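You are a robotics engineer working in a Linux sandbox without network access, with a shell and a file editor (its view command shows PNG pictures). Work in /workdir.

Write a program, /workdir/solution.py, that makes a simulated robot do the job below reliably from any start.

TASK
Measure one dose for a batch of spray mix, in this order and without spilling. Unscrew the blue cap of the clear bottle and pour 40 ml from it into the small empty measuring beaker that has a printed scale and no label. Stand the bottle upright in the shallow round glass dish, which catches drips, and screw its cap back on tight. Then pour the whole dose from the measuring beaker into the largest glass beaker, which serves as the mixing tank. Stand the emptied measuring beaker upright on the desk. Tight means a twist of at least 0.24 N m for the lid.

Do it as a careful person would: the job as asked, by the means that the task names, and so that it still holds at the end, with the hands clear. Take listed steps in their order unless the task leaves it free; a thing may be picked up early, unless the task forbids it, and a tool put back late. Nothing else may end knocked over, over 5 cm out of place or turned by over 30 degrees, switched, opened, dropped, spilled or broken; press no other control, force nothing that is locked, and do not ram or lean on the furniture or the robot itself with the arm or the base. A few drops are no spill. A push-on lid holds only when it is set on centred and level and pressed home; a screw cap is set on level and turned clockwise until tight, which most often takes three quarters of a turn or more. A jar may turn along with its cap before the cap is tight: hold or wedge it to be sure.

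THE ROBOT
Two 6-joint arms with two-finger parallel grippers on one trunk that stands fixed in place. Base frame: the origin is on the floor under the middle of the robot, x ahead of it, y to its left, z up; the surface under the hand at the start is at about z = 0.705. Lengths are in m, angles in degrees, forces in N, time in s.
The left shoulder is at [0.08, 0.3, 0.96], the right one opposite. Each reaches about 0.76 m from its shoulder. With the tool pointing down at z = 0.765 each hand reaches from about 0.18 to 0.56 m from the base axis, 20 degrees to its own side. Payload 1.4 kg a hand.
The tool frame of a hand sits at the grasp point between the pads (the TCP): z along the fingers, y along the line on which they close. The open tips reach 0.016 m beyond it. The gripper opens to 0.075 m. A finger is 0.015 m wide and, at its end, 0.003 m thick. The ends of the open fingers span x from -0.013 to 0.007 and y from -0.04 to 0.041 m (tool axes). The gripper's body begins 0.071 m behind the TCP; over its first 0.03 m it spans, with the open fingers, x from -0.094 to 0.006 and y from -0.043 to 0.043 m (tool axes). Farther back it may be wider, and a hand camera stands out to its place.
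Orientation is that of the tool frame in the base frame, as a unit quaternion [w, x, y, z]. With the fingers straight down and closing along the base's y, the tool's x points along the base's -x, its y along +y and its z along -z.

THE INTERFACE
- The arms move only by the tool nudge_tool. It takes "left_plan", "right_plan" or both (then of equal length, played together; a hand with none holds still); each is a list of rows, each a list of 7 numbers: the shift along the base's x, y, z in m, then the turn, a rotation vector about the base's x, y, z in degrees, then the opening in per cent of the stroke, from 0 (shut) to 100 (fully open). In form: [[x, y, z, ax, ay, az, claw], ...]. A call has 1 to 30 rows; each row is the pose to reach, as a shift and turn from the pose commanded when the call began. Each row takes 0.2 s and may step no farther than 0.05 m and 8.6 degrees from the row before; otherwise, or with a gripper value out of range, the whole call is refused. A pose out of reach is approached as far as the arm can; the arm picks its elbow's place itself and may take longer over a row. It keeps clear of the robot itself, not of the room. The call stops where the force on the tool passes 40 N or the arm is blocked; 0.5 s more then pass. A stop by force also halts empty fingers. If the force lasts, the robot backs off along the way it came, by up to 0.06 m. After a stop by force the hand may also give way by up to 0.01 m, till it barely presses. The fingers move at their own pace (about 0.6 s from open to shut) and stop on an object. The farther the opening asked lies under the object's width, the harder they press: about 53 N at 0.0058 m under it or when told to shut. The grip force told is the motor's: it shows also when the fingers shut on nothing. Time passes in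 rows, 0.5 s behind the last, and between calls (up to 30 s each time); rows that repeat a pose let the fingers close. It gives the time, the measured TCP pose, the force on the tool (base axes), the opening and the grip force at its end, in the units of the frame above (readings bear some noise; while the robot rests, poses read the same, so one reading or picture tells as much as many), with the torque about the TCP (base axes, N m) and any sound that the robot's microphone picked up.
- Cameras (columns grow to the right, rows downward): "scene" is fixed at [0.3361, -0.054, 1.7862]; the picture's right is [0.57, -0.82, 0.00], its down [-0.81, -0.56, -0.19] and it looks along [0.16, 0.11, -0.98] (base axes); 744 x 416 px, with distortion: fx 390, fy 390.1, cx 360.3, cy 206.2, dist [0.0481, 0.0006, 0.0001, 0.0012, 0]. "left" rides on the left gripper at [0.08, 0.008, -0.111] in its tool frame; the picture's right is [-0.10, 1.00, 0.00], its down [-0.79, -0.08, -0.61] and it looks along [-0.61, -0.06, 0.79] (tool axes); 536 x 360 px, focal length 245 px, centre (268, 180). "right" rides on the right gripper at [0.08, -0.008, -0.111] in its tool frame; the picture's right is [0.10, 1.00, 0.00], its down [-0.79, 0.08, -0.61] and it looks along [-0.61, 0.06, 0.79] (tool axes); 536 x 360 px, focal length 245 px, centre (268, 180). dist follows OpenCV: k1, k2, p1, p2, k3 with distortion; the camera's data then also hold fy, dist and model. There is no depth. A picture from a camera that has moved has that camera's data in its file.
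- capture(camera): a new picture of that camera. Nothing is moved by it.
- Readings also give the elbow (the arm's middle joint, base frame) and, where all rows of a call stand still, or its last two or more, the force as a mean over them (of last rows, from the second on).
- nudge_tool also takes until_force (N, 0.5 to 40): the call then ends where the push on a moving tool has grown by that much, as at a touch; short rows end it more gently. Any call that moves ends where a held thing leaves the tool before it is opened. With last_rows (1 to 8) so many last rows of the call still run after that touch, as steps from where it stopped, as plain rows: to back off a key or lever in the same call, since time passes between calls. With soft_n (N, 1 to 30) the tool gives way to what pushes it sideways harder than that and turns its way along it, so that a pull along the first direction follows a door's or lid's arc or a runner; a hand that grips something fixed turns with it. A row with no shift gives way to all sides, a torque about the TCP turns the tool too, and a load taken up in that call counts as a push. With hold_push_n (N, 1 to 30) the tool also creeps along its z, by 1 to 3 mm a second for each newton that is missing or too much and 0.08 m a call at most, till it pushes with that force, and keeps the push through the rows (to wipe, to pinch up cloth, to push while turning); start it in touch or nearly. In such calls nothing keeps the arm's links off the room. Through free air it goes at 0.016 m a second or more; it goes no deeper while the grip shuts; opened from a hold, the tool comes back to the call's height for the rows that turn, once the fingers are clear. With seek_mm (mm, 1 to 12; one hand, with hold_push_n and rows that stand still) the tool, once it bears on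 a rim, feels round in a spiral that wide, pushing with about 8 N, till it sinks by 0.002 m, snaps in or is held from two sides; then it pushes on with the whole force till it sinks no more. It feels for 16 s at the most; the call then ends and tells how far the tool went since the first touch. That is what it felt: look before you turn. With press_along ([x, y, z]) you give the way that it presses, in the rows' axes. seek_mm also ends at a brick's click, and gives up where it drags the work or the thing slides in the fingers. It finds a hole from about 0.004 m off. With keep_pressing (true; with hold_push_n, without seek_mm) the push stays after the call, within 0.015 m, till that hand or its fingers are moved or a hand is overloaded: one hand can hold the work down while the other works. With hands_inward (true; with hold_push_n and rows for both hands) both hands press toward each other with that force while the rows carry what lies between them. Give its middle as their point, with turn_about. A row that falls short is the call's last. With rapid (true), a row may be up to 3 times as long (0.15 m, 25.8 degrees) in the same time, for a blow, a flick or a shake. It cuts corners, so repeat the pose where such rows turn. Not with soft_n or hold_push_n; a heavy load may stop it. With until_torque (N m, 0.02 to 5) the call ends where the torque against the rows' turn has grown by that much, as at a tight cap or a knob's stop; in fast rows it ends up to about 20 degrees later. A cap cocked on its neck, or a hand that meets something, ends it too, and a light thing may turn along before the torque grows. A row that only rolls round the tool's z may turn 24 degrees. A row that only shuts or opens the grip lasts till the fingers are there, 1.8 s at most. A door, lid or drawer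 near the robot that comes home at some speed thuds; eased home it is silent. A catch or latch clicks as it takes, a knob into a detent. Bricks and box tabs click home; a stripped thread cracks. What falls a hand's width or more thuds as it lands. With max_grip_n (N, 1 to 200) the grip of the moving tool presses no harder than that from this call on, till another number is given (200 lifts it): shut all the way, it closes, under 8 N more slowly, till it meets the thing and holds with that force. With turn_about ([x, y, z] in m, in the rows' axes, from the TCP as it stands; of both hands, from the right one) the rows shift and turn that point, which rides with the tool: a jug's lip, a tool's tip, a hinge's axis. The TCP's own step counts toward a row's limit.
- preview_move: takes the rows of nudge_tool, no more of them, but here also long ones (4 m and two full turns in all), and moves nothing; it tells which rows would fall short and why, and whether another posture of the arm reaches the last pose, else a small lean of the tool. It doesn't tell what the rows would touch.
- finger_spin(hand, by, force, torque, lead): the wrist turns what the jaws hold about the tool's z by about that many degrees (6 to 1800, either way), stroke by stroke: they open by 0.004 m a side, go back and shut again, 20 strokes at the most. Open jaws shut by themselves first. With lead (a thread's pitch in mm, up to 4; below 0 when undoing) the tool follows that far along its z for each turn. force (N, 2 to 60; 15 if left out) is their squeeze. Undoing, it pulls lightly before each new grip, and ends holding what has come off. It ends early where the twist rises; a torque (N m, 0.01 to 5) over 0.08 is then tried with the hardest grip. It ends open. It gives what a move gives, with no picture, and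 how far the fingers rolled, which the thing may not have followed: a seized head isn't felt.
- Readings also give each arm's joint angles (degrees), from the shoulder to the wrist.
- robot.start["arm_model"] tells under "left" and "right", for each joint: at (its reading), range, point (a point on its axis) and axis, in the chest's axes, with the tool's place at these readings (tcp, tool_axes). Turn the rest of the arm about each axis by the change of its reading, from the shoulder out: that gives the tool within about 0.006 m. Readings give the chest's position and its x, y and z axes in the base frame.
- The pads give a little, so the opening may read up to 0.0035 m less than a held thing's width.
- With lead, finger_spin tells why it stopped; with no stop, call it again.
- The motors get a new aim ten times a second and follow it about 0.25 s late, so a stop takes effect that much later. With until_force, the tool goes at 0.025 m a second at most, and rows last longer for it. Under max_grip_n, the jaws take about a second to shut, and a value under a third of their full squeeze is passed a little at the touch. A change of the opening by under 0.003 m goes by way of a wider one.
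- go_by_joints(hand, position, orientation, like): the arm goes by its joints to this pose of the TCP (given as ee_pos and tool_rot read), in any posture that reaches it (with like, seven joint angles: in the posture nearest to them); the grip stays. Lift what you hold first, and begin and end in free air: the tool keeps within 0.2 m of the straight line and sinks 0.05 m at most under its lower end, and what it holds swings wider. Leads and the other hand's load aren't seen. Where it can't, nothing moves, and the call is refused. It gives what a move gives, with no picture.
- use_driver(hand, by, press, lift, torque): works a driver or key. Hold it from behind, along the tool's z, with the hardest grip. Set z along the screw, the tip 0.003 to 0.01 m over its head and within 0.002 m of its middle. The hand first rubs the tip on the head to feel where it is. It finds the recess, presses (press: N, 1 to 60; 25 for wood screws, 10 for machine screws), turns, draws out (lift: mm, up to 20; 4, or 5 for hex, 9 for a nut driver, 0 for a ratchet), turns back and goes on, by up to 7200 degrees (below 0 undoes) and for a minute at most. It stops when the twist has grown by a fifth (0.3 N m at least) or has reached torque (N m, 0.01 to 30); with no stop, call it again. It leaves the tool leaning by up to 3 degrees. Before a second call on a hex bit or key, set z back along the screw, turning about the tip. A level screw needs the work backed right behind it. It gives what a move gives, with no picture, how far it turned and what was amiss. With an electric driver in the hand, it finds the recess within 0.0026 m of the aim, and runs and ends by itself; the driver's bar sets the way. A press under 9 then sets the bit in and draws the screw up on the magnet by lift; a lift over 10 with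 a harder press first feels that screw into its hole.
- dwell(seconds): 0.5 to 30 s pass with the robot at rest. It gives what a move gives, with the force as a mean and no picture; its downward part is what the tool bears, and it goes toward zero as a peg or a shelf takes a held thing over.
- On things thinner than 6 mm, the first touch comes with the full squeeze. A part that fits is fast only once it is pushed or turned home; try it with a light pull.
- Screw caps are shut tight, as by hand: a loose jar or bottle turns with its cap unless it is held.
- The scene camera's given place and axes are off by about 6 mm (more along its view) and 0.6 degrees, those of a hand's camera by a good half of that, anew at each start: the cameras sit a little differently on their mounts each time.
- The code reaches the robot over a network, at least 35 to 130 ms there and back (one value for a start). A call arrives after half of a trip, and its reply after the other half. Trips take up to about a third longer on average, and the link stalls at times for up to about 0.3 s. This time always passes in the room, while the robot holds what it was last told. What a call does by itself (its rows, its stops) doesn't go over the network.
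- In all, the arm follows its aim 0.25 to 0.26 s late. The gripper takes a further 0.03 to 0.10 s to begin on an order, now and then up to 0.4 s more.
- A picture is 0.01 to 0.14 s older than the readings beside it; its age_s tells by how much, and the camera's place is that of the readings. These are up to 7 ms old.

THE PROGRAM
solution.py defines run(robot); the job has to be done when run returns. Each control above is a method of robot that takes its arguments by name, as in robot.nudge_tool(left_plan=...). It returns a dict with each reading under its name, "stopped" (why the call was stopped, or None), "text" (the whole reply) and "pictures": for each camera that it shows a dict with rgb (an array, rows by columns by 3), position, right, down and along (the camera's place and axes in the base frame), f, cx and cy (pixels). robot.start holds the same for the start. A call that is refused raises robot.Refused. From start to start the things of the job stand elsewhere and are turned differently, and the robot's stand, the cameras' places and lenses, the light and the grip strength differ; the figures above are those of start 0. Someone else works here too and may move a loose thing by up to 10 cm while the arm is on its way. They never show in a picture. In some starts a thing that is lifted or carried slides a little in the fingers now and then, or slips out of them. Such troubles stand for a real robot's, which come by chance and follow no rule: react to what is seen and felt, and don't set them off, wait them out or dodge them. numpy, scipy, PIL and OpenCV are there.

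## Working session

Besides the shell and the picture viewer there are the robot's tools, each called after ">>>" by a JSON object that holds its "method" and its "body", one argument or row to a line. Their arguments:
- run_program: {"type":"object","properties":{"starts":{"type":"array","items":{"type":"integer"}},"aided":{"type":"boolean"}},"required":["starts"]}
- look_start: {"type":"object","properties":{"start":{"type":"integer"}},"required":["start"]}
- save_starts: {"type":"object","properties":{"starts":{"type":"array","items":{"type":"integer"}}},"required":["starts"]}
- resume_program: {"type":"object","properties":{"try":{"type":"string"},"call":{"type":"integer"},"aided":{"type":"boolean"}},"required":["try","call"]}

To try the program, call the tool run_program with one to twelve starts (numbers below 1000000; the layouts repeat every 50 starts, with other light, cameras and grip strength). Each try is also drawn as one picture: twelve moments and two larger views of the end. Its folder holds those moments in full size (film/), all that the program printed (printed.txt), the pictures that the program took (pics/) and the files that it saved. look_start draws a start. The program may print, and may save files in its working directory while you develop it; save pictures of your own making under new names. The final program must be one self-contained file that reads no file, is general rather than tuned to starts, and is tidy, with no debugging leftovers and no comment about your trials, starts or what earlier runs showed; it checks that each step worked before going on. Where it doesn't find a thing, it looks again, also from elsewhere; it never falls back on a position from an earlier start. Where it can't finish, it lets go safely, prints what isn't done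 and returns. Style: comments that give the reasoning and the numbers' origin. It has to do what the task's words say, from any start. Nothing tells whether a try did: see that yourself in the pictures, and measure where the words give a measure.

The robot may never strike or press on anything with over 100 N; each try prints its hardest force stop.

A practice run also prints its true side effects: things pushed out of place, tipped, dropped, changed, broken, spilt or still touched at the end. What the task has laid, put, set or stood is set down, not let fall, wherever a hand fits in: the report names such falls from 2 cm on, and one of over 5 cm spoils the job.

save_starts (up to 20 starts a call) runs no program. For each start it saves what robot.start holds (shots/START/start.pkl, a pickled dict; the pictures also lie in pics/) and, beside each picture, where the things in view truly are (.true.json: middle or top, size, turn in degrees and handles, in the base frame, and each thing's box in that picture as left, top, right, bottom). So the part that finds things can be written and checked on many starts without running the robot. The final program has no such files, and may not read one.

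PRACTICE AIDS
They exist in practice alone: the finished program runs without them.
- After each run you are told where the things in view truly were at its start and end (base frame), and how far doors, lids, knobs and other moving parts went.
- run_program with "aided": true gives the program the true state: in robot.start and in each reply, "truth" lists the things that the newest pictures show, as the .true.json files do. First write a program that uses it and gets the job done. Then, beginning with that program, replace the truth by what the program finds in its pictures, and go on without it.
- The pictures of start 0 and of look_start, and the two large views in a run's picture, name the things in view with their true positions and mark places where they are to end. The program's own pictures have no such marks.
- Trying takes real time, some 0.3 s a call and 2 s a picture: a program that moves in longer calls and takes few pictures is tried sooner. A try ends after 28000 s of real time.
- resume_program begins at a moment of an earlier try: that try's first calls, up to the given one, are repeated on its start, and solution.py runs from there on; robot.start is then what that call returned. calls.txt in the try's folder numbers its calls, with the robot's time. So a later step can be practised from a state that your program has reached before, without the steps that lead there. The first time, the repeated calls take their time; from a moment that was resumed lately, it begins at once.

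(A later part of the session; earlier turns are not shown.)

```bash
cd /workdir; sed -n 640,931p src/p4_job.py
```

```text
        # From 35 degrees above, the desk is the liquid's background; from close by, a millilitre is most of a pixel.
        views = []
        for azimuth, elevation, distance, sidelong, lean in itertools.product(
                range(0, 181, 15), (36, 29, 44), (0.17, 0.2, 0.24), (-45, -30, 0, 30, 45), (25, 40, 55)):
            camera = foot + 0.025 * UP + distance * turn(toward(azimuth - 90), elevation) @ toward(azimuth)
            R = tool_frame(azimuth + 180 + sidelong, lean)
            pose = camera - R @ left.camera, R
            if in_plain_view("left", *pose, wanted):
                sight = np.vstack([camera + np.linspace(0.1, 0.8, 6)[:, None] * (end - camera) for end in (foot, rim)])
                behind = np.c_[foot - np.outer([0.04, 0.08], toward(azimuth)), [0.025, 0.025]]
                dislike = 0.0004 * abs(elevation - 36) + 0.1 * (distance - 0.17) + self.stale(pose)
                dislike += 0.005 * (gap_to_posts(behind, beside) < 0)
                views.append((dislike, azimuth, pose, np.c_[sight, np.full(12, 0.015)]))
        plans = {}

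        def room(way):
            azimuth, heading = way
            poses = [bottle_tipped(right.held, rim, heading, azimuth, tilt) for tilt in (98, 85, 70, 50, 25, 0)]
            gap = desk.room(right, poses, posts, NOTHING, load_posts=beside)
            if gap < 0.004:
                return gap
            sweep, pouring = desk.other_arm(left, poses), desk.balls(right, poses[1])[0]

            def view_room(view):
                return min(desk.room(left, [view[0]], posts, sweep), gap_to_posts(view[1], beside) + 0.02,
                           gap_to_balls(view[1], pouring) + 0.02)
            # The ring is fitted best from within 65 degrees of its axis, and not behind the left hand's fingers.
            p, R = poses[2]
            ring = circle(p + R @ (right.held.foot + RING_HEIGHT * right.held.axis), R @ right.held.axis, 0.012, 4)
            options = [(dislike + 0.0001 * abs(azimuth - 45 - at) + 0.01 * (not in_plain_view("left", *pose, ring)),
                        (pose, sight)) for dislike, at, pose, sight in views if abs(azimuth - at) < 70]
            view = roomiest(options, view_room)
            if view is None:
                return -1.0
            plans[way] = view[0], heading, azimuth
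            return min(gap, view_room(view))
        ahead = bearing("right", foot)
        # The right hand's camera dips beyond the lip; the more sideways the bottle is tipped, the nearer it stays.
        ways = [(0.00015 * (abs(offset - 100) + abs(between - 35)), (ahead + offset, ahead + offset - between))
                for offset in range(55, 146, 15) for between in (35, 20, 50, 58, 65, 73)]
        return plans.get(roomiest(ways, room, enough=0.025))

    def pour_dose(self):
        """The left hand, cap in its fingers, holds its camera on the beaker while the right hand pours."""
        left, right = self.left, self.right
        self.take_bottle()
        if right.held_point()[1] > self.feet["beaker"][1]:  # from the left hand's side it would have to pass that hand
            self.raise_load(right)
            for arm in (left, right):
                self.desk.travel(arm, self.aside(arm))
        self.glance("tank")  # the left hand is to stay low beside it, and it may have been moved
        seen = []

        def see(view):
            """At long reach the camera's reading leans by degrees; turned back by them, the beaker's place is true."""
            found = self.see_glass(view, "beaker")
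            if found is None:
                return None
            seen[:] = found[0] + Gauge.RIM_HEIGHT * UP, found[1]
            if len(self.blind) < 2 and Gauge(view, *seen).faintness > 0.32:  # it may read better from elsewhere
                return None
            return on_desk(view.position + swing(seen[1], UP) @ (seen[0] - view.position)), UP
        (_, heading, azimuth), view, _ = self.approach(left, "beaker", self.plan_pour, see)
        pour = Pour(left, right, heading, azimuth, self.feet["beaker"] + Gauge.RIM_HEIGHT * UP, seen, self.dose)
        self.raise_load(right)
        self.desk.travel(right, pour.pose(0))
        self.check_bottle_in_hand()
        try:
            pour.meter()
        except Trouble:
            self.blind.append(view.position)
            raise
        finally:
            self.dose = pour.volume
            if right.held:
                pour.tip_to(0)
        print(f"The measuring beaker holds {self.dose:.1f} ml.")

    # ------------------------------------------------------------------------------------------ the tank

    @staticmethod
    def beaker_tipped(held, rim, heading, azimuth, tilt):
        """The lip is as low as the beaker's own wall allows, and so far in that it is still over the tank if the
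        beaker slides through the fingers till its flare stops it, which is 22 mm."""
        wall = min(0.072 * np.cos(np.radians(tilt)), 0.040 / np.tan(np.radians(max(tilt, 1))))
        lip = rim + (0.024 + max(0.0, wall)) * UP - 0.008 * toward(azimuth)
        return held.pouring(lip, heading, azimuth, tilt, 0.072, 0.025)

    def plan_emptying(self, arm, held):
        """A pose that shows the tank, the heading and the azimuth to tip toward, and the room that this has."""
        desk, foot = self.desk, on_desk(self.feet["tank"])
        rim, posts, other = foot + TANK_HEIGHT * UP, desk.posts(ignore=["beaker"]), desk.other_arm(arm)
        beside = desk.posts(ignore=["beaker", "tank"])

        def room(way):
            poses = [self.beaker_tipped(held, rim, *way, tilt) for tilt in (120, 105, 85, 60, 30, 0)]
            return desk.room(arm, poses, posts, other, WIDTHS["beaker"], held, beside)
        # Tipped partly forward, the beaker pours clear of the lower finger.
        ahead = bearing(arm.hand, foot)
        ways = [(0.00002 * abs(offset) + 0.0001 * abs(abs(between) - 35), (ahead + offset, ahead + offset + between))
                for offset in range(-90, 91, 15) for between in (-35, 35, -20, 20, -50, 50)]
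        way = roomiest(ways, room, enough=0.02)
        if way is None:
            return None
        # The camera looks level. Tipped by 28 degrees, far from spilling, it has the tank below and beside the beaker.
        wanted, options = np.vstack([circle(rim, UP, 0.05, 8), foot]), []
        for turned, sidelong, distance, elevation in itertools.product(
                range(-75, 76, 15), (-31, 31), (0.25, 0.22, 0.28), (30, 36, 24)):
            heading = way[0] + turned
            R = turn(toward(heading + 90), 28) @ held.standing(foot, heading)[1]
            camera = rim - distance * turn(toward(heading + sidelong + 90), elevation) @ toward(heading + sidelong)
            pose = camera - R @ arm.camera, R
            if in_plain_view(arm.hand, *pose, wanted):
                dislike = 0.00008 * abs(turned) + 0.1 * abs(distance - 0.25) + 0.0004 * abs(elevation - 30)
                options.append((dislike + self.stale(pose), pose))
        pose = roomiest(options, lambda pose: desk.room(arm, [pose], posts, other, WIDTHS["beaker"], held))
        return None if pose is None else (pose, *way, room(way))

    def beaker_grip(self, heading, back=0.0, up=0.0):
        return (self.feet["beaker"] + (BEAKER_GRIP_HEIGHT + up) * UP + (0.003 - back) * toward(heading),
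                tool_frame(heading, BEAKER_LEAN))

    def plan_beaker_grip(self, arm):
        """A pose that shows the measuring beaker, the heading to grip it with, and the room that this has."""
        posts, other = self.desk.posts(ignore=["beaker"]), self.desk.other_arm(arm)
        ahead = bearing(arm.hand, self.feet["beaker"])

        def room(heading):
            poses = [self.beaker_grip(heading, *by) for by in ((0, 0), (0.015, 0.03), (0.06, 0.06))]
            return self.desk.room(arm, poses, posts, other, STROKE)
        heading = roomiest([(0.00005 * abs(h - ahead) + self.stale(self.beaker_grip(h, 0.06, 0.06)), h)
                            for h in ahead + np.arange(-90, 91, 10)], room)
        return None if heading is None else (self.beaker_grip(heading, 0.06, 0.06), heading, room(heading))

    def choose_beaker_arm(self):
        """The tank stands on the left hand's side, but it may stand so close that only the right one gets by it."""
        def room(arm):
            grip = self.plan_beaker_grip(arm)
            emptying = grip and self.plan_emptying(arm, Held("beaker", self.beaker_grip(grip[1]), self.feet["beaker"]))
            return min(grip[-1], emptying[-1] + 0.005) if emptying else -1.0
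        arm = roomiest([(0.0, self.left), (0.005, self.right)], room, enough=0.016)
        if arm is None:
            raise Trouble("neither hand has room to take the measuring beaker and empty it")
        return arm

    def take_beaker(self):
        """Looks at the measuring beaker from 6 cm and again from 3 cm above its grip, and shuts the hand on it."""
        if self.beaker_arm.held:
            return
        self.clear_view()
        self.glance("tank", "beaker")  # one picture has the gap between them right
        from_above = self.feet["beaker"]
        arm = self.beaker_arm = self.choose_beaker_arm()
        (_, heading, _), _, axis = self.approach(
            arm, "beaker", lambda: self.plan_beaker_grip(arm), lambda view: self.see_glass(view, "beaker"))
        self.feet["beaker"] = arm.set_plumb(axis, self.feet["beaker"] + Gauge.RIM_HEIGHT * UP) - Gauge.RIM_HEIGHT * UP
        arm.settle(self.beaker_grip(heading, 0.015, 0.03), 0.003, 2, 0.015)
        seen = self.see_glass(arm.look(), "beaker", 0.015)
        if seen is None or np.linalg.norm(seen[0] - self.feet["beaker"]) > 0.016:
            raise Trouble(f"the measuring beaker is not before the {arm.hand} hand")
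        self.feet["beaker"] = seen[0]
        if apart(seen[0], from_above) < 0.03:  # by so much the cameras disagree, and about the tank as well
            self.feet["tank"] = self.feet["tank"] + flat(seen[0] - from_above)
        arm.settle(self.beaker_grip(heading), 0.002, 3, 0.012)
        arm.shut_on("beaker", self.feet["beaker"], max_grip_n=30)  # thin glass
        self.beaker_home = self.feet["beaker"], arm.heading, arm.plumb

    def empty_beaker(self):
        """Finds the tank past the held beaker, checks it once more from over its rim, and tips the dose in."""
        self.take_beaker()
        arm = self.beaker_arm
        self.raise_load(arm)

        def see(view, radius=SHOVE):
            beaker = view.behind(arm.held_point(0.036), arm.pose[1] @ arm.held.axis, 0.029, 0.039)
            return self.see_glass(view, "tank", radius, beaker)
        (_, heading, azimuth, _), _, axis = self.approach(arm, "tank", lambda: self.plan_emptying(arm, arm.held), see)
        self.feet["tank"] = arm.set_plumb(axis, self.feet["tank"] + TANK_HEIGHT * UP) - TANK_HEIGHT * UP

        def tipped(*tilts):
            rim = self.feet["tank"] + TANK_HEIGHT * UP
            return [self.beaker_tipped(arm.held, rim, heading, azimuth, tilt) for tilt in tilts]
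        above = raised(*tipped(20), 0.015)
        self.desk.travel(arm, above)
        arm.settle(above, 0.004, 2)
        seen = see(arm.look(), 0.02)
        if seen is None:
            raise Trouble("the tank is not under the measuring beaker")
        self.feet["tank"] = seen[0]
        arm.follow(tipped(30, 40, 45), 0.02, 7.0)
        arm.settle(*tipped(45), 0.004, 2)
        # 40 ml reach the lip at about 65 degrees and are out by 95; the rest drains the last drops.
        arm.follow(tipped(*range(50, 96, 5)), 0.02, 3.5)
        arm.follow(tipped(*range(100, 121, 5)), 0.02, 6.0)
        arm.wait(2.0)
        self.dose = 0.0
        arm.follow(tipped(*range(110, -1, -10)), 0.03, 8.0)

    def stand_beaker(self):
        """Stands the beaker where it was taken from, and sees that it stands there and is empty."""
        arm = self.beaker_arm
        home, heading, plumb = self.beaker_home
        if arm.held:
            arm.use_plumb(plumb)
            self.carry(arm, home, heading)
            self.put_down(arm, home[2])
            self.let_go(arm)
        arm.settle(self.beaker_grip(heading, 0.06, 0.06), 0.01, 1)
        view = arm.look()
        seen = self.see_glass(view, "beaker", 0.03)
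        self.desk.travel(arm, self.aside(arm))
        if seen is None:
            self.find_from_above(self.scene(), "beaker", self.feet["beaker"])
        elif (Gauge(view, seen[0] + Gauge.RIM_HEIGHT * UP, seen[1]).volume() or 0.0) > 8:
            self.empty_beaker()
            raise Trouble("the measuring beaker was not empty")

    # ------------------------------------------------------------------------------------------- trouble

    def draw_back(self):
        """Brings the hands back to where a step can begin anew."""
        for arm in (self.left, self.right):
            if arm.held and arm.held.name == "cap" and self.capped:
                arm.held = None
            elif arm.held and arm.held.name == "cap" and apart(arm.pose[0], self.feet["bottle"]) < 0.06:
                arm.lift(0.04)
            tip = np.r_[arm.pose[0], 0.0][None]
            gap, name = min([(1.0, "")] + [(gap_to_posts(tip, self.desk.stack(name)), name) for name in self.feet])
            if self.lost and self.lost.arm is arm:  # what it lost may stand anywhere under it
                gap, name = 0.0, self.lost.name
            if not arm.held:
                arm.open()
                if gap < 0.06:
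                    self.withdraw(arm, name)
        if self.lost:
            self.look_again(self.lost.arm, self.lost.name, self.feet[self.lost.name])
            self.lost = None

    def set_aside(self, arm):
        """Stands what a hand holds on the nearest free spot of the desk, unless it stands already, and lets go."""
        desk, here = self.desk, arm.held_point()
        if here[2] > DESK + 0.02:
            posts, other, offset = desk.posts(), desk.other_arm(arm), BOTTLE_OFFSET * (arm.held.name == "bottle")
            options = [(0.05 * apart(at, here), (at, bearing(arm.hand, at) + offset)) for at in desk.free_spots()]
            place = roomiest(options, lambda at: desk.room(arm, [arm.held.standing(*at)], posts, other, STROKE),
                             least=0.0)
            if place is None:
                raise Trouble(f"there is no free spot for the {arm.held.name}")
            self.carry(arm, *place)
            self.put_down(arm)
        self.let_go(arm)

    def works(self, name, step):
        try:
            step()
            return True
        except (Trouble, self.robot.Refused) as trouble:
            print(f"While trying to {name}: {trouble}")
            if isinstance(trouble, Slipped) and trouble.name != "cap":
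                self.lost, self.feet[trouble.name] = trouble, on_desk(trouble.near)
            return False

    def attempt(self, name, step):
        """Tries a step up to five times, but anew only once both hands are clear; tells whether it was done."""
        for _ in range(5):
            if self.works(name, step):
                return True
            if not any(self.works("draw back", self.draw_back) for _ in range(3)):
                break
        return False

    def give_up(self):
        """Leaves nothing hanging in a hand."""
        for arm in (self.right, self.left):
            self.attempt(f"free the {arm.hand} hand", lambda: arm.held and self.set_aside(arm))


def run(robot):
    job = Job(robot)
    steps = [("find the things", job.survey),
             ("unscrew the cap", job.uncap),
             ("pour 40 ml into the measuring beaker", job.pour_dose),
             ("stand the bottle in the dish", job.stand_in_dish),
             ("screw the cap on tight", job.recap),
             ("slide the dish back to its place", job.return_dish),
             ("pour the dose into the tank", job.empty_beaker),
             ("stand the measuring beaker on the desk", job.stand_beaker)]
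    while steps and job.attempt(*steps[0]):
        steps.pop(0)
    if steps:
        job.give_up()
    print("Not done: " + "; ".join(name for name, _ in steps) + "." if steps else "The job is done.")
```

```bash
cd /workdir; cat src/p3_motion.py
```

```text
# ------------------------------------------------------------------------------------------------ motion

class Trouble(Exception):
    """A step did not work; it may be tried again."""


def blend(a, b, share):
    return a[0] + share * (b[0] - a[0]), from_rotvec(share * rotvec(b[1] @ a[1].T)) @ a[1]


def strides(a, b, step, angle):
    """How many steps of this length or angle lie between two poses."""
    return max(np.linalg.norm(b[0] - a[0]) / step, np.linalg.norm(rotvec(b[1] @ a[1].T)) / angle, 1e-6)


def paced(path, step, angle):
    """One pose for each row along a path; the first and last rows are short, so that nothing sloshes or swings."""
    marks = np.cumsum([0] + [strides(a, b, step, angle) for a, b in zip(path, path[1:])])
    lengths = np.ones(int(np.ceil(marks[-1])) + (marks[-1] > 2))
    lengths[[0, -1]] = 0.5
    poses = []
    for mark in np.cumsum(lengths) * marks[-1] / lengths.sum():
        k = min(np.searchsorted(marks, mark), len(path) - 1)
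        poses.append(blend(path[k - 1], path[k], (mark - marks[k - 1]) / (marks[k] - marks[k - 1])))
    return poses


def raised(pose, height):
    return pose[0] + height * UP, pose[1]


# Each thing as a stack of cylinders (radius, height of the top), and its width where it is gripped.
STACKS = {"bottle": [(0.033, 0.085), (0.025, 0.105), (0.018, 0.137)], "beaker": [(0.028, 0.072)],
          "tank": [(0.048, 0.125)], "dish": [(0.044, 0.014)], "cap": [(0.017, 0.016)]}
WIDTHS = {"bottle": 0.066, "beaker": 0.055, "cap": 0.034}
NOTHING = np.array([[9.0, 9.0, 9.0, 0.0]])  # a ball out of everyone's way


class Held:
    """A thing in the fingers: the middle of its foot and its axis, in the tool frame."""

    def __init__(self, name, pose, foot):
        self.name, self.heading, self.upright = name, azimuth_of(pose[1][:, 2]), pose[1]
        self.foot, self.axis = (foot - pose[0]) @ pose[1], UP @ pose[1]
        balls, low = [], 0.0
        for radius, top in STACKS[name]:
            for height in np.linspace(low + 0.008, top - 0.008, int((top - low) / 0.025) + 1):
                ring = circle(self.foot + height * self.axis, self.axis, radius - 0.007, 8)
                balls += [(*point, 0.008) for point in ring]
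            low = top
        self.balls = np.array(balls)

    def standing(self, foot, heading):
        """The tool pose in which it is upright with its foot there."""
        R = turn(UP, heading - self.heading) @ swing(self.upright @ self.axis, UP) @ self.upright
        return foot - R @ self.foot, R

    def pouring(self, lip, heading, azimuth, tilt, height, radius):
        """The tool pose in which it is tipped toward the azimuth, with the lowest point of its mouth at the lip."""
        p, R = self.standing(-height * UP - radius * toward(azimuth), heading)
        tip = turn(toward(azimuth + 90), tilt)
        return lip + tip @ p, tip @ R


class Arm:
    """One arm. Its soft joints trail their command, so each move is given from where the hand is read to be."""

    def __init__(self, robot, hand, readings):
        self.robot, self.hand, self.readings = robot, hand, readings
        self.camera = CAMERA_PLACE[hand]
        self.plumb = np.eye(3)  # from the tool's frame as read to the true one, as far as a picture has shown it
        self.claw = 100.0
        self.held = None
        self.aim = self.pose  # the pose that the motors are told

    @property
    def pose(self):
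        w, x, y, z = self.readings[self.hand + "_tool_rot"]
        return np.array(self.readings[self.hand + "_ee_pos"]), Rotation.from_quat([x, y, z, w]).as_matrix() @ self.plumb

    @property
    def heading(self):
        return azimuth_of(self.pose[1][:, 2])

    @property
    def opening(self):
        return self.readings[self.hand + "_opening"]

    @property
    def holds_vessel(self):
        return self.held is not None and self.held.name != "cap"

    def held_point(self, height=0.0):
        """Where the point of the held thing's axis at this height over its foot is."""
        p, R = self.pose
        return p + R @ (self.held.foot + height * self.held.axis)

    def view(self, picture):
        p, R = self.pose
        return View(picture, p + R @ self.camera, CAMERA_AXES[self.hand] @ R.T)

    def look(self):
        return self.view(self.robot.capture(camera=self.hand)["pictures"][self.hand])

    def set_plumb(self, axis, point):
        """Takes an axis that was seen for truly upright; gives where a point seen with it then lies."""
        p, R = self.pose
        fix = swing(axis, UP)
        self.use_plumb(self.plumb @ R.T @ fix @ R)
        return p + fix @ (point - p)

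    def use_plumb(self, plumb):
        self.plumb, self.aim = plumb, (self.aim[0], self.aim[1] @ self.plumb.T @ plumb)

    def rows(self, poses, start):
        return [[*map(float, p - start[0]), *map(float, rotvec(R @ start[1].T)), float(self.claw)] for p, R in poses]

    def book(self, reply, start, end):
        """Notes a call's outcome; tells whether it was stopped."""
        before = self.held and self.held_point()
        self.readings.update(reply)
        cut_short = reply["stopped"] or "out of reach" in reply["text"]
        self.aim = self.pose if cut_short else (self.aim[0] + end[0] - start[0], end[1] @ start[1].T @ self.aim[1])
        if self.held and self.opening < WIDTHS[self.held.name] - 0.008:
            # A call runs on for two or three rows before the loss stops it.
            way = before - self.held_point()
            back = min(0.05, np.linalg.norm(way) / 2) if reply["stopped"] else 0.0
            slipped, self.held = Slipped(self, self.held_point() + back * unit(way)), None
            raise slipped
        return bool(reply["stopped"])

    def play(self, poses, start=None, may_stop=False, **options):
        """One row for each pose, reckoned from where the hand is or from start; tells whether they were stopped."""
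        start = start or self.pose
        for first in range(0, len(poses), 30):
            part = poses[first:first + 30]
            reply = self.robot.nudge_tool(**{self.hand + "_plan": self.rows(part, start)}, **options)
            stopped = self.book(reply, start, part[-1])
            if "hold_push_n" in options:
                self.aim = self.pose
            if stopped and not may_stop:
                raise Trouble(f"the {self.hand} arm was stopped: {reply['stopped']}")
            if stopped:
                return True
            start = part[-1]
        return False

    def follow(self, path, step=0.04, angle=8.0, **options):
        """Step and angle are those of a row; the robot allows 0.05 and 8.6."""
        return self.play(paced([self.pose] + path, step, angle), **options)

    def shift(self, by, step=0.015):
        p, R = self.pose
        self.follow([(p + by, R)], step)

    def press(self, depth, turned=np.eye(3)):
        """Commands the hand slowly downward; gives by how much it stays behind."""
        p, R = self.pose
        self.follow([(p - depth * UP, turned @ R)], 0.004, 2.5)
        return depth - (p[2] - self.pose[0][2])

    def settle(self, pose, within=0.002, tries=3, step=0.02):
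        """Goes to a pose, and makes up for what the joints then lack."""
        for _ in range(tries):
            if strides(self.pose, pose, within, 500 * within) < 1:
                break
            self.follow([pose], step, 6.0)

    def wait(self, seconds):
        """The call itself adds half a second."""
        self.play([self.pose] * max(1, round((seconds - 0.5) / 0.2)))

    def relax(self, sag):
        """Commands the pose that the hand is in, so that it neither presses nor springs when it lets go."""
        p, R = self.pose
        self.follow([(p + np.clip(p - self.aim[0], -0.02, 0.02) + sag * UP, R @ self.aim[1].T @ R)], 0.02)
        risen = self.pose[0][2] - p[2]
        if risen > 0.003:
            self.shift(-(risen + 0.002) * UP)

    def open(self, claw=100.0):
        self.held, self.claw = None, claw
        self.play([self.pose])

    def shut_on(self, name, foot, **options):
        """The pads give, so the opening may read up to 0.0035 less than the thing's width."""
        self.claw = 0.0
        self.play([self.pose], **options)
        if not -0.006 < self.opening - WIDTHS[name] < 0.004:
            width = self.opening
            self.open()
            raise Trouble(f"the {self.hand} hand shut to {width:.3f} m, not on the {name}")
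        p, R = self.pose
        self.held = Held(name, (p, R), foot - R[:, 1] * ((foot - p) @ R[:, 1]))  # the fingers centre it

    def lift(self, height):
        """The joints take up their friction and the load before the hand rises, so it needs a second go."""
        self.settle(raised(self.pose, height), 0.006, 2, 0.015)

    def lower_to_touch(self, expected):
        """Lowers the hand to about the expected height, on until it stays behind its command, and eases off."""
        p, R = self.pose
        self.settle((np.r_[p[:2], expected + 0.010], R), 0.003, 2, 0.012)
        behind = 0.0  # friction alone can keep it back by a step, so more is asked for while it is still high
        for _ in range(9):
            z = self.pose[0][2]
            self.play([(np.r_[p[:2], z - 0.006], R)])
            moved = z - self.pose[0][2]
            behind = behind + 0.006 - moved if moved < 0.003 else 0.0
            if behind > (0.009 if z < expected + 0.008 else 0.02):
                self.shift((behind - 0.004) * UP)
                return
        raise Trouble(f"the {self.held.name} met nothing to stand on")


class Slipped(Trouble):
    """A held thing left the fingers, about at the place near."""

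    def __init__(self, arm, near):
        super().__init__(f"the {arm.held.name} slipped out of the {arm.hand} hand")
        self.arm, self.name, self.near = arm, arm.held.name, near


class Desk:
    """What stands where, and how much room a pose of an arm has among it."""
    # Other lab things stand behind those of the job, none of the nearer ones higher than a small beaker.
    CLUTTER_TOP = DESK + 0.075
    # A tall cabinet stands right of the work, 0.3 m beyond the things and at least this far from the robot.
    WALL_Y = -0.62

    def __init__(self, arms):
        self.arms = arms
        self.feet = {}
        # The desk's own axes, inward and to the left, and the work's bounds along them; the first look sets these.
        self.axes, self.front, self.back, self.wall = np.eye(3)[:2], 0.25, 0.55, self.WALL_Y

    def depth(self, p):
        """How far behind the front edge a place lies."""
        return p @ self.axes[0] - self.front

    def free_spots(self):
        """Places before the robot that are well in from the edge and short of the other lab things."""
        spots = [np.array([0.44 + x, y, DESK]) for x, y in grid(0.4, 0.02)]
        return [spot for spot in spots if 0.05 < self.depth(spot) < self.back - self.front - 0.06]

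    def stack(self, name):
        return np.array([(*self.feet[name][:2], radius, DESK + top) for radius, top in STACKS[name]])

    def posts(self, ignore=()):
        ignore = [*ignore, *(arm.held.name for arm in self.arms.values() if arm.held)]
        return np.vstack([(9.0, 9.0, 0.0, 0.0)] + [self.stack(name) for name in self.feet if name not in ignore])

    @staticmethod
    def balls(arm, pose, opening=None):
        """The arm's balls, or None out of reach, and the way that it has to spare; a joint's degree counts as 4 mm."""
        q = joints_for(arm.hand, *pose)
        if q is None:
            return None, -0.1
        balls = arm_balls(arm.hand, q, *pose, arm.opening if opening is None else opening)
        # A nearly straight arm magnifies its backlash, so what it could still stretch counts too.
        stretch = UPPER_ARM + FOREARM - abs(UPPER_ARM + FOREARM * np.exp(1j * np.radians(q[2] - FOREARM_BEND)))
        return balls, min(0.55 * stretch + 0.003, 0.004 * np.min([q - JOINT_LOW, JOINT_HIGH - q]))

    def other_arm(self, arm, poses=None):
        other = self.arms["left" if arm.hand == "right" else "right"]
        parts = [self.balls(other, pose)[0] for pose in poses or [other.pose]]
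        parts += [placed(other.held.balls, *pose) for pose in poses or [other.pose] if other.held]
        return np.vstack([part for part in parts if part is not None] + [NOTHING])

    def room(self, arm, poses, posts, other, opening=None, held=None, load_posts=None):
        """The least gap at any of the poses."""
        return min(self.gaps(arm, poses, posts, other, opening, held, load_posts))

    def gaps(self, arm, poses, posts, other, opening=None, held=None, load_posts=None):
        held = held or arm.held
        for pose in poses:
            balls, spare = self.balls(arm, pose, opening)
            if spare < 0:
                yield -0.1
                return
            (x, y, z, r), (inward, leftward) = balls.T, self.axes @ balls[:, :3].T
            gaps = [spare, gap_to_posts(balls, posts), gap_to_balls(balls, other),
                    (z - r).min() - DESK + 0.012,  # the desk's height is known better than any place on it
                    (leftward - r).min() - self.wall,
                    (np.maximum(self.back - inward, z - self.CLUTTER_TOP) - r).min() + 0.01,
                    (np.max([x - 0.11, np.abs(y) - 0.42, z - 0.96], axis=0) - r).min()]  # the trunk and shoulders
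            if held:
                load = placed(held.balls, *pose)
                gaps += [gap_to_posts(load, posts if load_posts is None else load_posts), gap_to_balls(load, other)]
            yield min(gaps)

    def route(self, arm, goal):
        """The roomiest of the direct way and of detours over and around things. A vessel is kept upright."""
        start, posts, other = arm.pose, self.posts(), self.other_arm(arm)

        def leg(a, b):
            shares = np.linspace(0, 1, int(strides(a, b, 0.025, 12.0)) + 2)[1:]
            ends = [joints_for(arm.hand, *pose) for pose in (a, b)]
            if arm.holds_vessel or ends[0] is None or ends[1] is None:
                return [blend(a, b, share) for share in shares]
            return [pose_for(arm.hand, ends[0] + share * (ends[1] - ends[0])) for share in shares]

        def path(stops):
            return [pose for a, b in zip([start] + stops, stops + [goal]) for pose in leg(a, b)]
        tight = [(end[0], 0.03 - max(self.room(arm, [end], posts, other), -0.01)) for end in (start, goal)]

        def room(stops):
            # Next to an end that is itself close to something, no more room can be asked for than it has.
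            poses = path(stops)
            return min(gap + max(0.0, *(lack - 0.4 * np.linalg.norm(pose[0] - end) for end, lack in tight))
                       for pose, gap in zip(poses, self.gaps(arm, poses, posts, other)))
        middle, options = blend(start, goal, 0.5), [(0.0, [])]
        climb = 0.12 if arm.holds_vessel else 0.02  # a vessel that slips lands on its foot only from low down
        for up in (0.04, 0.08, 0.13, 0.18):
            top = max(start[0][2], goal[0][2]) + up - 0.04
            options += [(0.002 + climb * up, [raised(middle, up)]),
                        (0.003 + climb * up, [raised(end, top - end[0][2]) for end in (start, goal)])]
        for azimuth, by, up in itertools.product(range(0, 360, 60), (0.07, 0.14), (0.0, 0.08)):
            aside = middle[0] + by * toward(azimuth) + up * UP, middle[1]
            options.append((0.003 + 0.03 * by + (climb + 0.01) * up, [aside]))
        stops = roomiest(options, room, least=0.008)
        if stops is None:
            raise Trouble(f"the {arm.hand} hand has no clear way")
        return path(stops)

    def travel(self, arm, goal):
        """An open vessel goes at half the pace."""
        arm.follow(self.route(arm, goal), 0.025 if arm.holds_vessel else 0.045, 8.0)
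```

```bash
cd /workdir; cat src/p1_geometry.py
```

```text
"""Measure 40 ml from the bottle into the measuring beaker, recap the bottle in the dish, tip the dose into the tank.

The right hand holds the bottle throughout. The left hand unscrews the cap, keeps it while its camera
watches the pour, and screws it on again. The cap needs both hands and the dish usually lies beyond the left
one, so the bottle is slid over in its dish for capping and slid back. Whichever hand has more room then
empties the measuring beaker.

The pose readings are off by millimetres and degrees, but a hand's camera is fixed to its fingers, so every
fine step is aimed by that hand's own camera from close by. The sizes of the things are those measured in
pictures of them; their places are found anew each time. Lengths are in m and angles in degrees.
"""
import itertools

import cv2
import numpy as np
from scipy.ndimage import map_coordinates
from scipy.optimize import least_squares, minimize
from scipy.spatial.transform import Rotation

# ---------------------------------------------------------------------------------------------- geometry

DESK = 0.705  # the given height of its top
UP = np.array([0.0, 0.0, 1.0])
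SIDE = {"left": -1.0, "right": 1.0}


def unit(v):
    return v / (np.linalg.norm(v) + 1e-12)


def flat(v):
    return np.array([v[0], v[1], 0.0])


def on_desk(p):
    return np.array([p[0], p[1], DESK])


def apart(a, b):
    """Distance seen from above."""
    return float(np.hypot(a[0] - b[0], a[1] - b[1]))


def toward(azimuth):
    return np.array([np.cos(np.radians(azimuth)), np.sin(np.radians(azimuth)), 0.0])


def azimuth_of(v):
    return float(np.degrees(np.arctan2(v[1], v[0])))


def from_rotvec(v):
    return cv2.Rodrigues(np.radians(np.asarray(v, float)))[0]


def rotvec(R):
    return np.degrees(Rotation.from_matrix(R).as_rotvec())


def turn(axis, angle):
    return from_rotvec(np.asarray(axis, float) * angle)


def angle_between(a, b):
    return float(np.degrees(np.arccos(np.clip(unit(a) @ unit(b), -1, 1))))


def swing(a, b):
    """The smallest rotation that takes direction a to direction b."""
    return turn(unit(np.cross(a, b)), angle_between(a, b))


def circle(centre, axis, radius, count=48):
    a = unit(np.cross(axis, [0.3, 0.9, 0.1]))
    t = np.linspace(0, 2 * np.pi, count, endpoint=False)[:, None]
    return centre + radius * (np.cos(t) * a + np.sin(t) * np.cross(axis, a))


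# ------------------------------------------------------------------------------------------ arm and room

# Link lengths and joint ranges are those of robot.start["arm_model"], which is the same for every stand.
LEVEL_TOOL = np.array([[0.0, 0.0, 1.0], [0.0, 1.0, 0.0], [-1.0, 0.0, 0.0]])
UPPER_ARM, FOREARM, WRIST = 0.264, np.hypot(0.245, 0.06), 0.074
FOREARM_BEND = np.degrees(np.arctan2(0.06, 0.245))
WRIST_TO_TCP = np.array([0.044, 0.0, 0.1663])
# The elbow is straight at 14 degrees; its lower limit here leaves some reach for making up for sag.
JOINT_LOW = np.array([-148.0, -88.0, 20.0, -88.0, 2.0, -118.0])
JOINT_HIGH = np.array([173.0, 118.0, 175.0, 88.0, 178.0, 118.0])
STROKE = 0.075


def arm_base(hand):
    return np.array([0.06, -0.3 * SIDE[hand], 0.96])


def bearing(hand, p):
    return azimuth_of(p - arm_base(hand))


def tool_frame(heading, lean, camera_up=False):
    """The fingers point along the heading, lean from straight down and close horizontally."""
    R = turn(UP, heading) @ turn([0, 1, 0], 90 - lean) @ LEVEL_TOOL
    return R @ np.diag([-1.0, -1.0, 1.0]) if camera_up else R


def joints_for(hand, p, R):
    """The six joint angles for a tool pose, or None beyond the arm's length."""
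    side = SIDE[hand]
    wrist = p - R @ WRIST_TO_TCP - arm_base(hand)
    yaw = azimuth_of(wrist)
    M = turn(UP, -yaw) @ R @ LEVEL_TOOL.T
    pitch = (np.degrees(np.arctan2(-M[2, 0], M[0, 0])) + 135) % 360 - 45
    out = np.hypot(wrist[0], wrist[1]) - 0.02 - WRIST * np.sin(np.radians(pitch))
    up = wrist[2] - WRIST * np.cos(np.radians(pitch))
    cosine = (out ** 2 + up ** 2 - UPPER_ARM ** 2 - FOREARM ** 2) / (2 * UPPER_ARM * FOREARM)
    if abs(cosine) > 1:
        return None
    bend = np.arccos(cosine)
    shoulder = np.degrees(np.arctan2(out, up) - np.arctan2(FOREARM * np.sin(bend), UPPER_ARM + FOREARM * cosine))
    elbow = np.degrees(bend) + FOREARM_BEND
    sway, roll = np.degrees([np.arcsin(np.clip(M[1, 0], -1, 1)), np.arctan2(-M[1, 2], M[1, 1])])
    return np.array([side * yaw, shoulder, elbow, pitch - shoulder - elbow, 90 - side * sway, side * roll])


def arm_points(hand, q):
    """The elbow, the forearm's crook and the two wrist joints."""
    outward = toward(SIDE[hand] * q[0])
    angles = np.radians([q[1], q[1] + q[2] - 90, q[1] + q[2], q[1] + q[2] + q[3]])[:, None]
    links = np.array([[UPPER_ARM], [0.06], [0.245], [WRIST]]) * (np.sin(angles) * outward + np.cos(angles) * UP)
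    return arm_base(hand) + 0.02 * outward + np.cumsum(links, 0)


def pose_for(hand, q):
    side = SIDE[hand]
    R = (turn(UP, side * q[0]) @ turn([0, 1, 0], q[1] + q[2] + q[3] - 90) @ turn(UP, side * (90 - q[4]))
         @ turn([1, 0, 0], side * q[5]) @ LEVEL_TOOL)
    return arm_points(hand, q)[3] + R @ WRIST_TO_TCP, R


# The gripper as balls (x, y, z, radius in the tool frame), after the given spans of fingers, body and camera.
FINGER_BALLS = np.array([(-0.003, 0.002, 0.010, 0.007), (-0.008, 0.004, -0.010, 0.010),
                         (-0.005, 0.009, -0.030, 0.011), (-0.025, 0.007, -0.030, 0.010),
                         (-0.008, 0.016, -0.055, 0.014), (-0.040, 0.014, -0.055, 0.014)])
BODY_BALLS = np.array([(x, y, -0.083, 0.012) for x in (-0.006, -0.03, -0.058, -0.082)
                       for y in (-0.031, -0.01, 0.01, 0.031)]
                      + [(-0.044, 0, z, 0.034) for z in (-0.11, -0.138, -0.166)])
CAMERA_BALLS = np.array([(0.086, 0.008, -0.119, 0.021), (0.055, 0.008, -0.125, 0.01), (0.03, 0.008, -0.13, 0.01)])
LINK_RADIUS = 0.047


def placed(balls, p, R):
    return np.c_[p + balls[:, :3] @ R.T, balls[:, 3]]


def arm_balls(hand, q, p, R, opening):
    finger = FINGER_BALLS + [0, opening / 2, 0, 0]
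    gripper = np.vstack([finger, finger * [1, -1, 1, 1], BODY_BALLS, CAMERA_BALLS * [1, -SIDE[hand], 1, 1]])
    elbow, crook, first, second = arm_points(hand, q)
    links = np.vstack([elbow, crook + np.linspace(0, 1, 7)[:, None] * (first - crook), (first + second) / 2])
    return np.vstack([placed(gripper, p, R), np.c_[links, np.full(len(links), LINK_RADIUS)]])


def gap_to_balls(a, b):
    return float((np.linalg.norm(a[:, None, :3] - b[:, :3], axis=2) - a[:, None, 3] - b[:, 3]).min())


def gap_to_posts(balls, posts):
    """Posts are upright cylinders on the desk: rows of x, y, radius and the height of the top."""
    side = np.linalg.norm(balls[:, None, :2] - posts[:, :2], axis=2) - posts[:, 2]
    over = balls[:, None, 2] - posts[:, 3]
    distance = np.where((side > 0) & (over > 0), np.hypot(side, over), np.maximum(side, over))
    return float((distance - balls[:, None, 3]).min())


def roomiest(options, room, enough=0.03, least=0.004):
    """Of (dislike, option) pairs the one whose room, counted up to enough, most exceeds its dislike (both in m)."""
    best, best_value = None, -np.inf
    for dislike, option in sorted(options, key=lambda pair: pair[0]):
        if enough - dislike <= best_value:
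            break
        gap = min(room(option), enough)
        if gap >= least and gap - dislike > best_value:
            best, best_value = option, gap - dislike
    return best
```

```bash
cd /workdir; ls; ls dev; ls shots | head -100 | tr '\n' ' '; ls shots/44 shots/44/pics; cat dev/i1.py; cat dev/i2.py; cat dev/i3.py; cat dev/mock.py
```

```text
dev
pics
runs
shots
solution.py
src
src_bak10
src_bak11
src_bak12
src_bak12b
src_bak7
src_bak8
src_bak9
src_ctx4
start0
tab.py
a.txt
a1.py
a2.py
a3.py
a4.pk
a4.py
a5.pk
a5.py
a6.pk
a6.py
a7.py
a8.py
a9.py
b.txt
b1.py
b2.py
b3.py
b4.py
b5.py
b6.py
base.py
c2.py
c3.py
c4.py
c5.py
c6.py
c7.py
c8.py
clean_026.py
coll.py
d1.py
d2.py
d3.py
d4.pk
d4.py
d5.py
d6.py
dr.py
ds.py
ds2.py
dv.py
e1.py
e10.py
e11.py
e12.py
e13.py
e2.py
e3.py
e4.py
e5.py
e6.py
e7.py
e8.py
e9.py
f1.py
f2.py
f3.py
f4.py
f5.py
f6.py
f7.py
f8.py
f9.py
g1.py
g2.py
g3.py
gp.py
h1.py
h2.py
h3.py
h4.py
h5.py
h6.py
hb.py
hb2.py
i1.py
i2.py
i3.py
kin.py
lay.pk
lg.sh
m1.py
m2.py
m3.py
m4.py
m_a.txt
m_b.txt
mk.sh
mkscenes.py
mock.py
mont.py
o1.txt
o2.txt
q1.py
q2.py
q3.pk
q3.py
q4.py
q5.py
q6.py
q7.pk
q7.py
r1.py
rec.py
replay.txt
rp.py
s1.py
s2.pk
s2.py
s3.py
s4.py
s5.py
s6.py
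s7.py
sc.py
sc2.py
scenes.pk
slip.py
st.py
st2.py
synth.py
t1.py
t10.py
t11.py
t12.py
t13.py
t14.py
t15.py
t16.py
t17.py
t18.py
t19.py
t2.py
t20.py
t21.py
t22.py
t23.py
t24.py
t25.py
t26.py
t27.py
t28.py
t29.py
t3.py
t30.py
t4.py
t5.py
t6.py
t7.py
t8.py
t9.py
tk.py
u.py
u1.py
u2.py
v1.py
v10.py
v11.py
v12.py
v13.py
v2.py
v3.py
v4.py
v5.py
v6.py
v7.py
v8.py
v9.py
vis0.py
vis1.py
vis2.py
vis3.py
vis4.py
wrap.py
xlib.py
0 1 10 11 12 13 14 15 150 151 152 153 154 155 156 157 158 159 16 160 161 162 163 164 165 166 167 168 169 17 18 19 2 3 4 5 6 7 8 9 import sys,functools
a=sys.argv[1:];sys.argv=['x']
from synth import *
import mock
P=lambda *a: np.array([*a,DESK])
T44=dict(bottle=P(.671,-.349),beaker=P(.615,-.12),dish=P(.753,-.179),tank=P(.406,-.01))
def job():
    m=Mock(T44);mock.M=m;j=Job(m);j.feet.update({k:v.copy() for k,v in T44.items()})
    for arm in (j.left,j.right): arm.follow([j.aside(arm)])
    d=j.desk;d.axes=turn(UP,45).T[:2];d.front,d.back,d.wall=.2,.5,-1.0
    return j
def vh(j,spot):
    j.feet['bottle']=spot;return Held('bottle',j.bottle_grip(bearing('right',spot)+68),spot)
if __name__=='__main__':
  j=job();j.right.held=vh(j,P(.45,-.2));xs=np.arange(.40,.66,.02)
  print('     ',*['%4.0f'%(1000*x) for x in xs],'  pour | station')
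  for y in np.arange(.16,-.27,-.03):
    row=[];row2=[]
    for x in xs:
        s=P(x,y)
        if not .04<j.desk.depth(s)<.26 or apart(s,T44['tank'])<.09: row.append('   .');row2.append('   .');continue
        j.feet['beaker']=s;LOG.clear();o=j.plan_pour();row.append('   -' if o is None else '%4.0f'%(1000*LOG[-1][1]))
        j.feet['beaker']=P(9,9);j.station=None;j.desk.free_spots=lambda st:[s];LOG.clear()
        try: j.plan_station();row2.append('%4.0f'%(1000*LOG[-1][1]))
        except Trouble: row2.append('   -')
    print('%5.0f'%(1000*y),*row,' |',*row2,flush=True)
from i1 import *
j=job();left,right,desk=j.left,j.right,j.desk;right.held=vh(j,P(.45,-.2));j.feet['beaker']=P(9,9)
def why(arm,pose,posts,other,op=None):
    balls,spare=desk.balls(arm,pose,op)
    if balls is None: return (-.1,'reach')
    G=[gap_to_posts(b[None],posts) for b in balls];k=int(np.argmin(G));part='fing' if k<12 else 'body' if k<31 else 'cam' if k<34 else 'link'
    return min((spare,'spare'),(G[k],part),(gap_to_balls(balls,other),'arm'),(desk.room(arm,[pose],posts,other,op)+1e-6,'misc'))
if __name__=='__main__':
 for spot in (P(.47,-.12),P(.5,-.14),P(.5,-.11),P(.52,-.08),P(.52,-.05),P(.52,-.02),P(.52,.02)):
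  pose=right.held.standing(spot,bearing('right',spot)+68);rb=desk.balls(right,pose)[0];posts=desk.posts()
  print('%.2f %.2f L%.2f R%.0f'%(*spot[:2],apart(spot,arm_base('left')),1000*why(right,pose,posts,NOTHING)[0]),end=': ')
  for h in range(-80,31,15):
    g,w=why(left,j.cap_grip(spot+.128*UP,bearing('left',spot)+h),posts,rb,.055);print('%d:%.0f%s'%(h,1000*g,w),end=' ')
  print()
from u import *
S=pickle.load(open('scenes.pk','rb'))
P=lambda *a: np.array([*a,DESK])
r=Run('025_start44');S=[s for s in S if '44' not in s[0][-2:]]
S.append(('025_start44',r.calls[4][2]['pictures']['scene'],dict(bottle=P(.671,-.349),beaker=P(.615,-.12),dish=P(.753,-.179),tank=P(.406,-.01))))
pickle.dump(S,open('scenes.pk','wb'))
out=[]
for n,pic,T in S:
    ax,f=front_edge(View(pic));out.append((n,round(azimuth_of(ax[0])),round(1000*(f-T['beaker']@ax[0]+.15))))
print([o for o in out if o[1] or abs(o[2])>20],len(out))
"""Kinematic mock: checks planning and flow for all layouts, with perfect vision."""
import sys,pickle,time,traceback
import numpy as np
for _f in ('p1_geometry','p2_vision','p3_motion','p3b_dose','p4_job'): exec(compile(open('/workdir/src/%s.py'%_f).read(),_f,'exec'))
N=dict(beaker="one hundred millilitre beaker", dish="petri dish", tank="large beaker",bottle="working methanol bottle")
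LAY=pickle.load(open('/workdir/dev/lay.pk','rb'))
class Mock:
    class Refused(Exception): pass
    def __init__(s,T):
        s.T={k:v.copy() for k,v in T.items()};s.t=0;s.calls=0;s.pics=0;s.minspare=99;s.vol=0;s.low={}
        s.cmd={h:(np.array([.4,-.3*sd,.885]),tool_frame(0,0)) for h,sd in SIDE.items()};s.at=dict(s.cmd);s.op={h:.075 for h in SIDE};s.hold={h:None for h in SIDE}
        s.twist=0;s.capfree=False;s.start=s.reply();s.start['pictures']={h:None for h in SIDE}
    def reply(s,stopped=None):
        r=dict(stopped=stopped,time=s.t,text='')
        for h in SIDE:
            x,y,z,w=Rotation.from_matrix(s.at[h][1]).as_quat();r[h+'_ee_pos']=list(s.at[h][0]);r[h+'_tool_rot']=[w,x,y,z];r[h+'_opening']=s.op[h]
        return r
    def capture(s,camera): s.pics+=1;return {'pictures':{camera:None}}
    def ring(s):
        if s.hold['right']: p,R=s.at['right'];return p+R@(s.hold['right'][1]+RING_HEIGHT*s.hold['right'][2])
        return s.T['bottle']+RING_HEIGHT*UP
    def nudge_tool(s,**kw):
        s.calls+=1;stop=None
        for h in SIDE:
            rows=kw.get(h+'_plan')
            if not rows: continue
            assert len(rows)<=30;p0,R0=prev=s.cmd[h]
            for r in rows:
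                pose=(p0+r[:3],from_rotvec(r[3:6])@R0)
                assert strides(prev,pose,.05,8.6)<=1,('row too long',r)
                q=joints_for(h,*pose);sp=-99 if q is None else np.min([q-JOINT_LOW,JOINT_HIGH-q]);s.minspare=min(s.minspare,sp)
                if h=='left' and s.hold[h] and s.hold[h][0]=='cap' and not s.capfree:
                    s.twist+=rotvec(pose[1]@prev[1].T)[2]
                    if s.twist<0 and 'until_torque' in kw: s.twist=0;stop='torque';pose=prev;break
                prev=pose;s.t+=.2
            s.cmd[h]=prev;p,R=prev;p=p.copy()
            if h=='left' and s.capfree and s.job.in_dish and (s.ring()+CAP_LOOSE*UP-p-R@s.hold[h][1])[2]>0: p=p+(s.ring()+CAP_LOOSE*UP-p-R@s.hold[h][1]);s.cmd[h]=(p,R);s.capfree=False
            elif s.hold[h] and s.hold[h][0]=='cap' and s.twist>290 and rows[-1][2]>.02: s.capfree=True
            if s.hold[h] and s.hold[h][0]!='cap':
                f=p+R@s.hold[h][1];fl=DESK+(.004 if apart(f,s.T['dish'])<.012 or s.job.in_dish and s.hold[h][0]=='bottle' else 0);p[2]+=max(0,fl-f[2]);s.T[s.hold[h][0]]=p+R@s.hold[h][1]
                if s.job.in_dish and s.hold[h][0]=='bottle': s.T['dish']=on_desk(f)
            s.at[h]=(p,R);c=rows[-1][6]
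            if c>0: s.hold[h]=None;s.op[h]=.075*c/100
            elif not s.hold[h]:
                s.t+=.8
                n='bottle' if h=='right' and apart(p,s.T['bottle'])<.02 else 'cap' if apart(p,s.T['bottle'])<.02 else 'beaker'
                s.op[h]=WIDTHS[n]-.002;s.hold[h]=(n,(s.T.get(n,s.ring()+CAP_LOOSE*UP)-p)@R,UP@R)
            if h=='right' and s.hold[h] and s.hold[h][0]=='bottle': D=max(1e-6,8*(angle_between(R@s.hold[h][2],UP)-86.5)-s.vol);s.vol+=D-(D**-.5+.12)**-2
        s.t+=.5
        return s.reply(stop)
M=None
class FV:
    def __init__(s,pic,position=None,axes=None): s.position=position
    def behind(s,*a): return False
class FL:
    def __init__(s,v,h=None): pass
    def bottle_axis(s,n): return UP
    def find(s,name,near,r): name=name.split()[0]; return (.6 if apart(near,M.T[name])<r+.01 else 0),M.T[name].copy(),UP
    def refine(s,name,f,a): return (.6 if apart(f,M.T[name])<.01 else 0),M.T[name].copy(),UP
class FG(Gauge):
    faintness=0.1
    def __init__(s,v,rim,axis): s.rim,s.axis=rim,axis
    def volume(s): return M.vol if M.vol>8 and not M.job.beaker_home else None
View,Lines,Gauge=FV,FL,FG
camera_place=lambda h,p: CAMERA_PLACE[h]
fit_cap=lambda v,near,r: M.ring()+CAP_TIGHT*UP
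fit_ring=lambda v,near,r,axis=UP,cap=None: (M.ring(),axis)
cap_from_side=lambda v,near,r,ax=UP: M.at['left'][0]+M.at['left'][1]@M.hold['left'][1] if M.hold['left'] else M.ring()+CAP_LOOSE*UP
def survey(self):
    for arm in (self.left,self.right): arm.follow([self.aside(arm)])
    self.feet.update({k:v.copy() for k,v in M.T0.items()});places=np.array(list(self.feet.values()))
    self.desk.back=max(M.T0['beaker'][0]+.15,places[:,0].max()+.075);self.desk.wall=min(Desk.WALL_Y,places[:,1].min()-.28);self.desk.front=M.T0['beaker'][0]-.15
Job.survey=survey
def ffa(self,view,name,near=None): self.feet[name]=M.T[name].copy()
Job.find_from_above=ffa;Job.sightings=lambda s,v,name,near=None: [] if near is None else [M.T[name].copy()]
_init=Job.__init__
def init(self,r): _init(self,r);r.job=self
Job.__init__=init
_roomiest=roomiest;LOG=[]
def roomiest(options,room,**kw):
    t=time.time();o=_roomiest(options,room,**kw);who=sys._getframe(1).f_code.co_qualname.replace('Job.','').replace('.<locals>','').replace('Desk.','')
    LOG.append((who,None if o is None else room(o),time.time()-t,o));return o
def one(T0,T=None,verbose=False):
    global M
    M=Mock(T or T0);M.T0=T0;LOG.clear();import io,contextlib;out=io.StringIO();t=time.time()
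    with contextlib.redirect_stdout(out):
        try: run(M)
        except Exception: print(traceback.format_exc()[-700:])
    worst={}
    for w,r,dt,o in LOG:
        if r is not None and not w.endswith('.room'): worst[w]=min(worst.get(w,1),r)
    st=M.job.station
    txt=out.getvalue().replace('The job is done.','').replace('The measuring beaker holds ','').replace('\n',' ')
    dv=[o for w,r,dt,o in LOG if w=='stand_in_dish.plan' and o is not None and not np.isscalar(o)]
    if dv: txt+=' dv%.2f'%apart(dv[0][0],T0['dish'])
    if M.job.beaker_arm.hand=='right': txt+=' RIGHT'
    return txt,'t%.0f c%d p%d cpu%.0f spare%.0f'%(M.t,M.calls,M.pics,time.time()-t,M.minspare)+(' W(%.2f,%.2f) drag%.2f'%(*st[0][:2],apart(st[0],T0['dish'])) if st else '')+' '+' '.join('%s:%.0f'%(w,r*1000) for w,r in worst.items() if r<.02)
def layout(s): return {k:on_desk(LAY[s][n]['centre']) for k,n in N.items()}
if __name__=='__main__':
    for s in map(int,sys.argv[1:]) if sys.argv[1:] else range(20): print(s,*one(layout(s)),flush=True)ls: cannot access 'shots/44': No such file or directory
ls: cannot access 'shots/44/pics': No such file or directory
```

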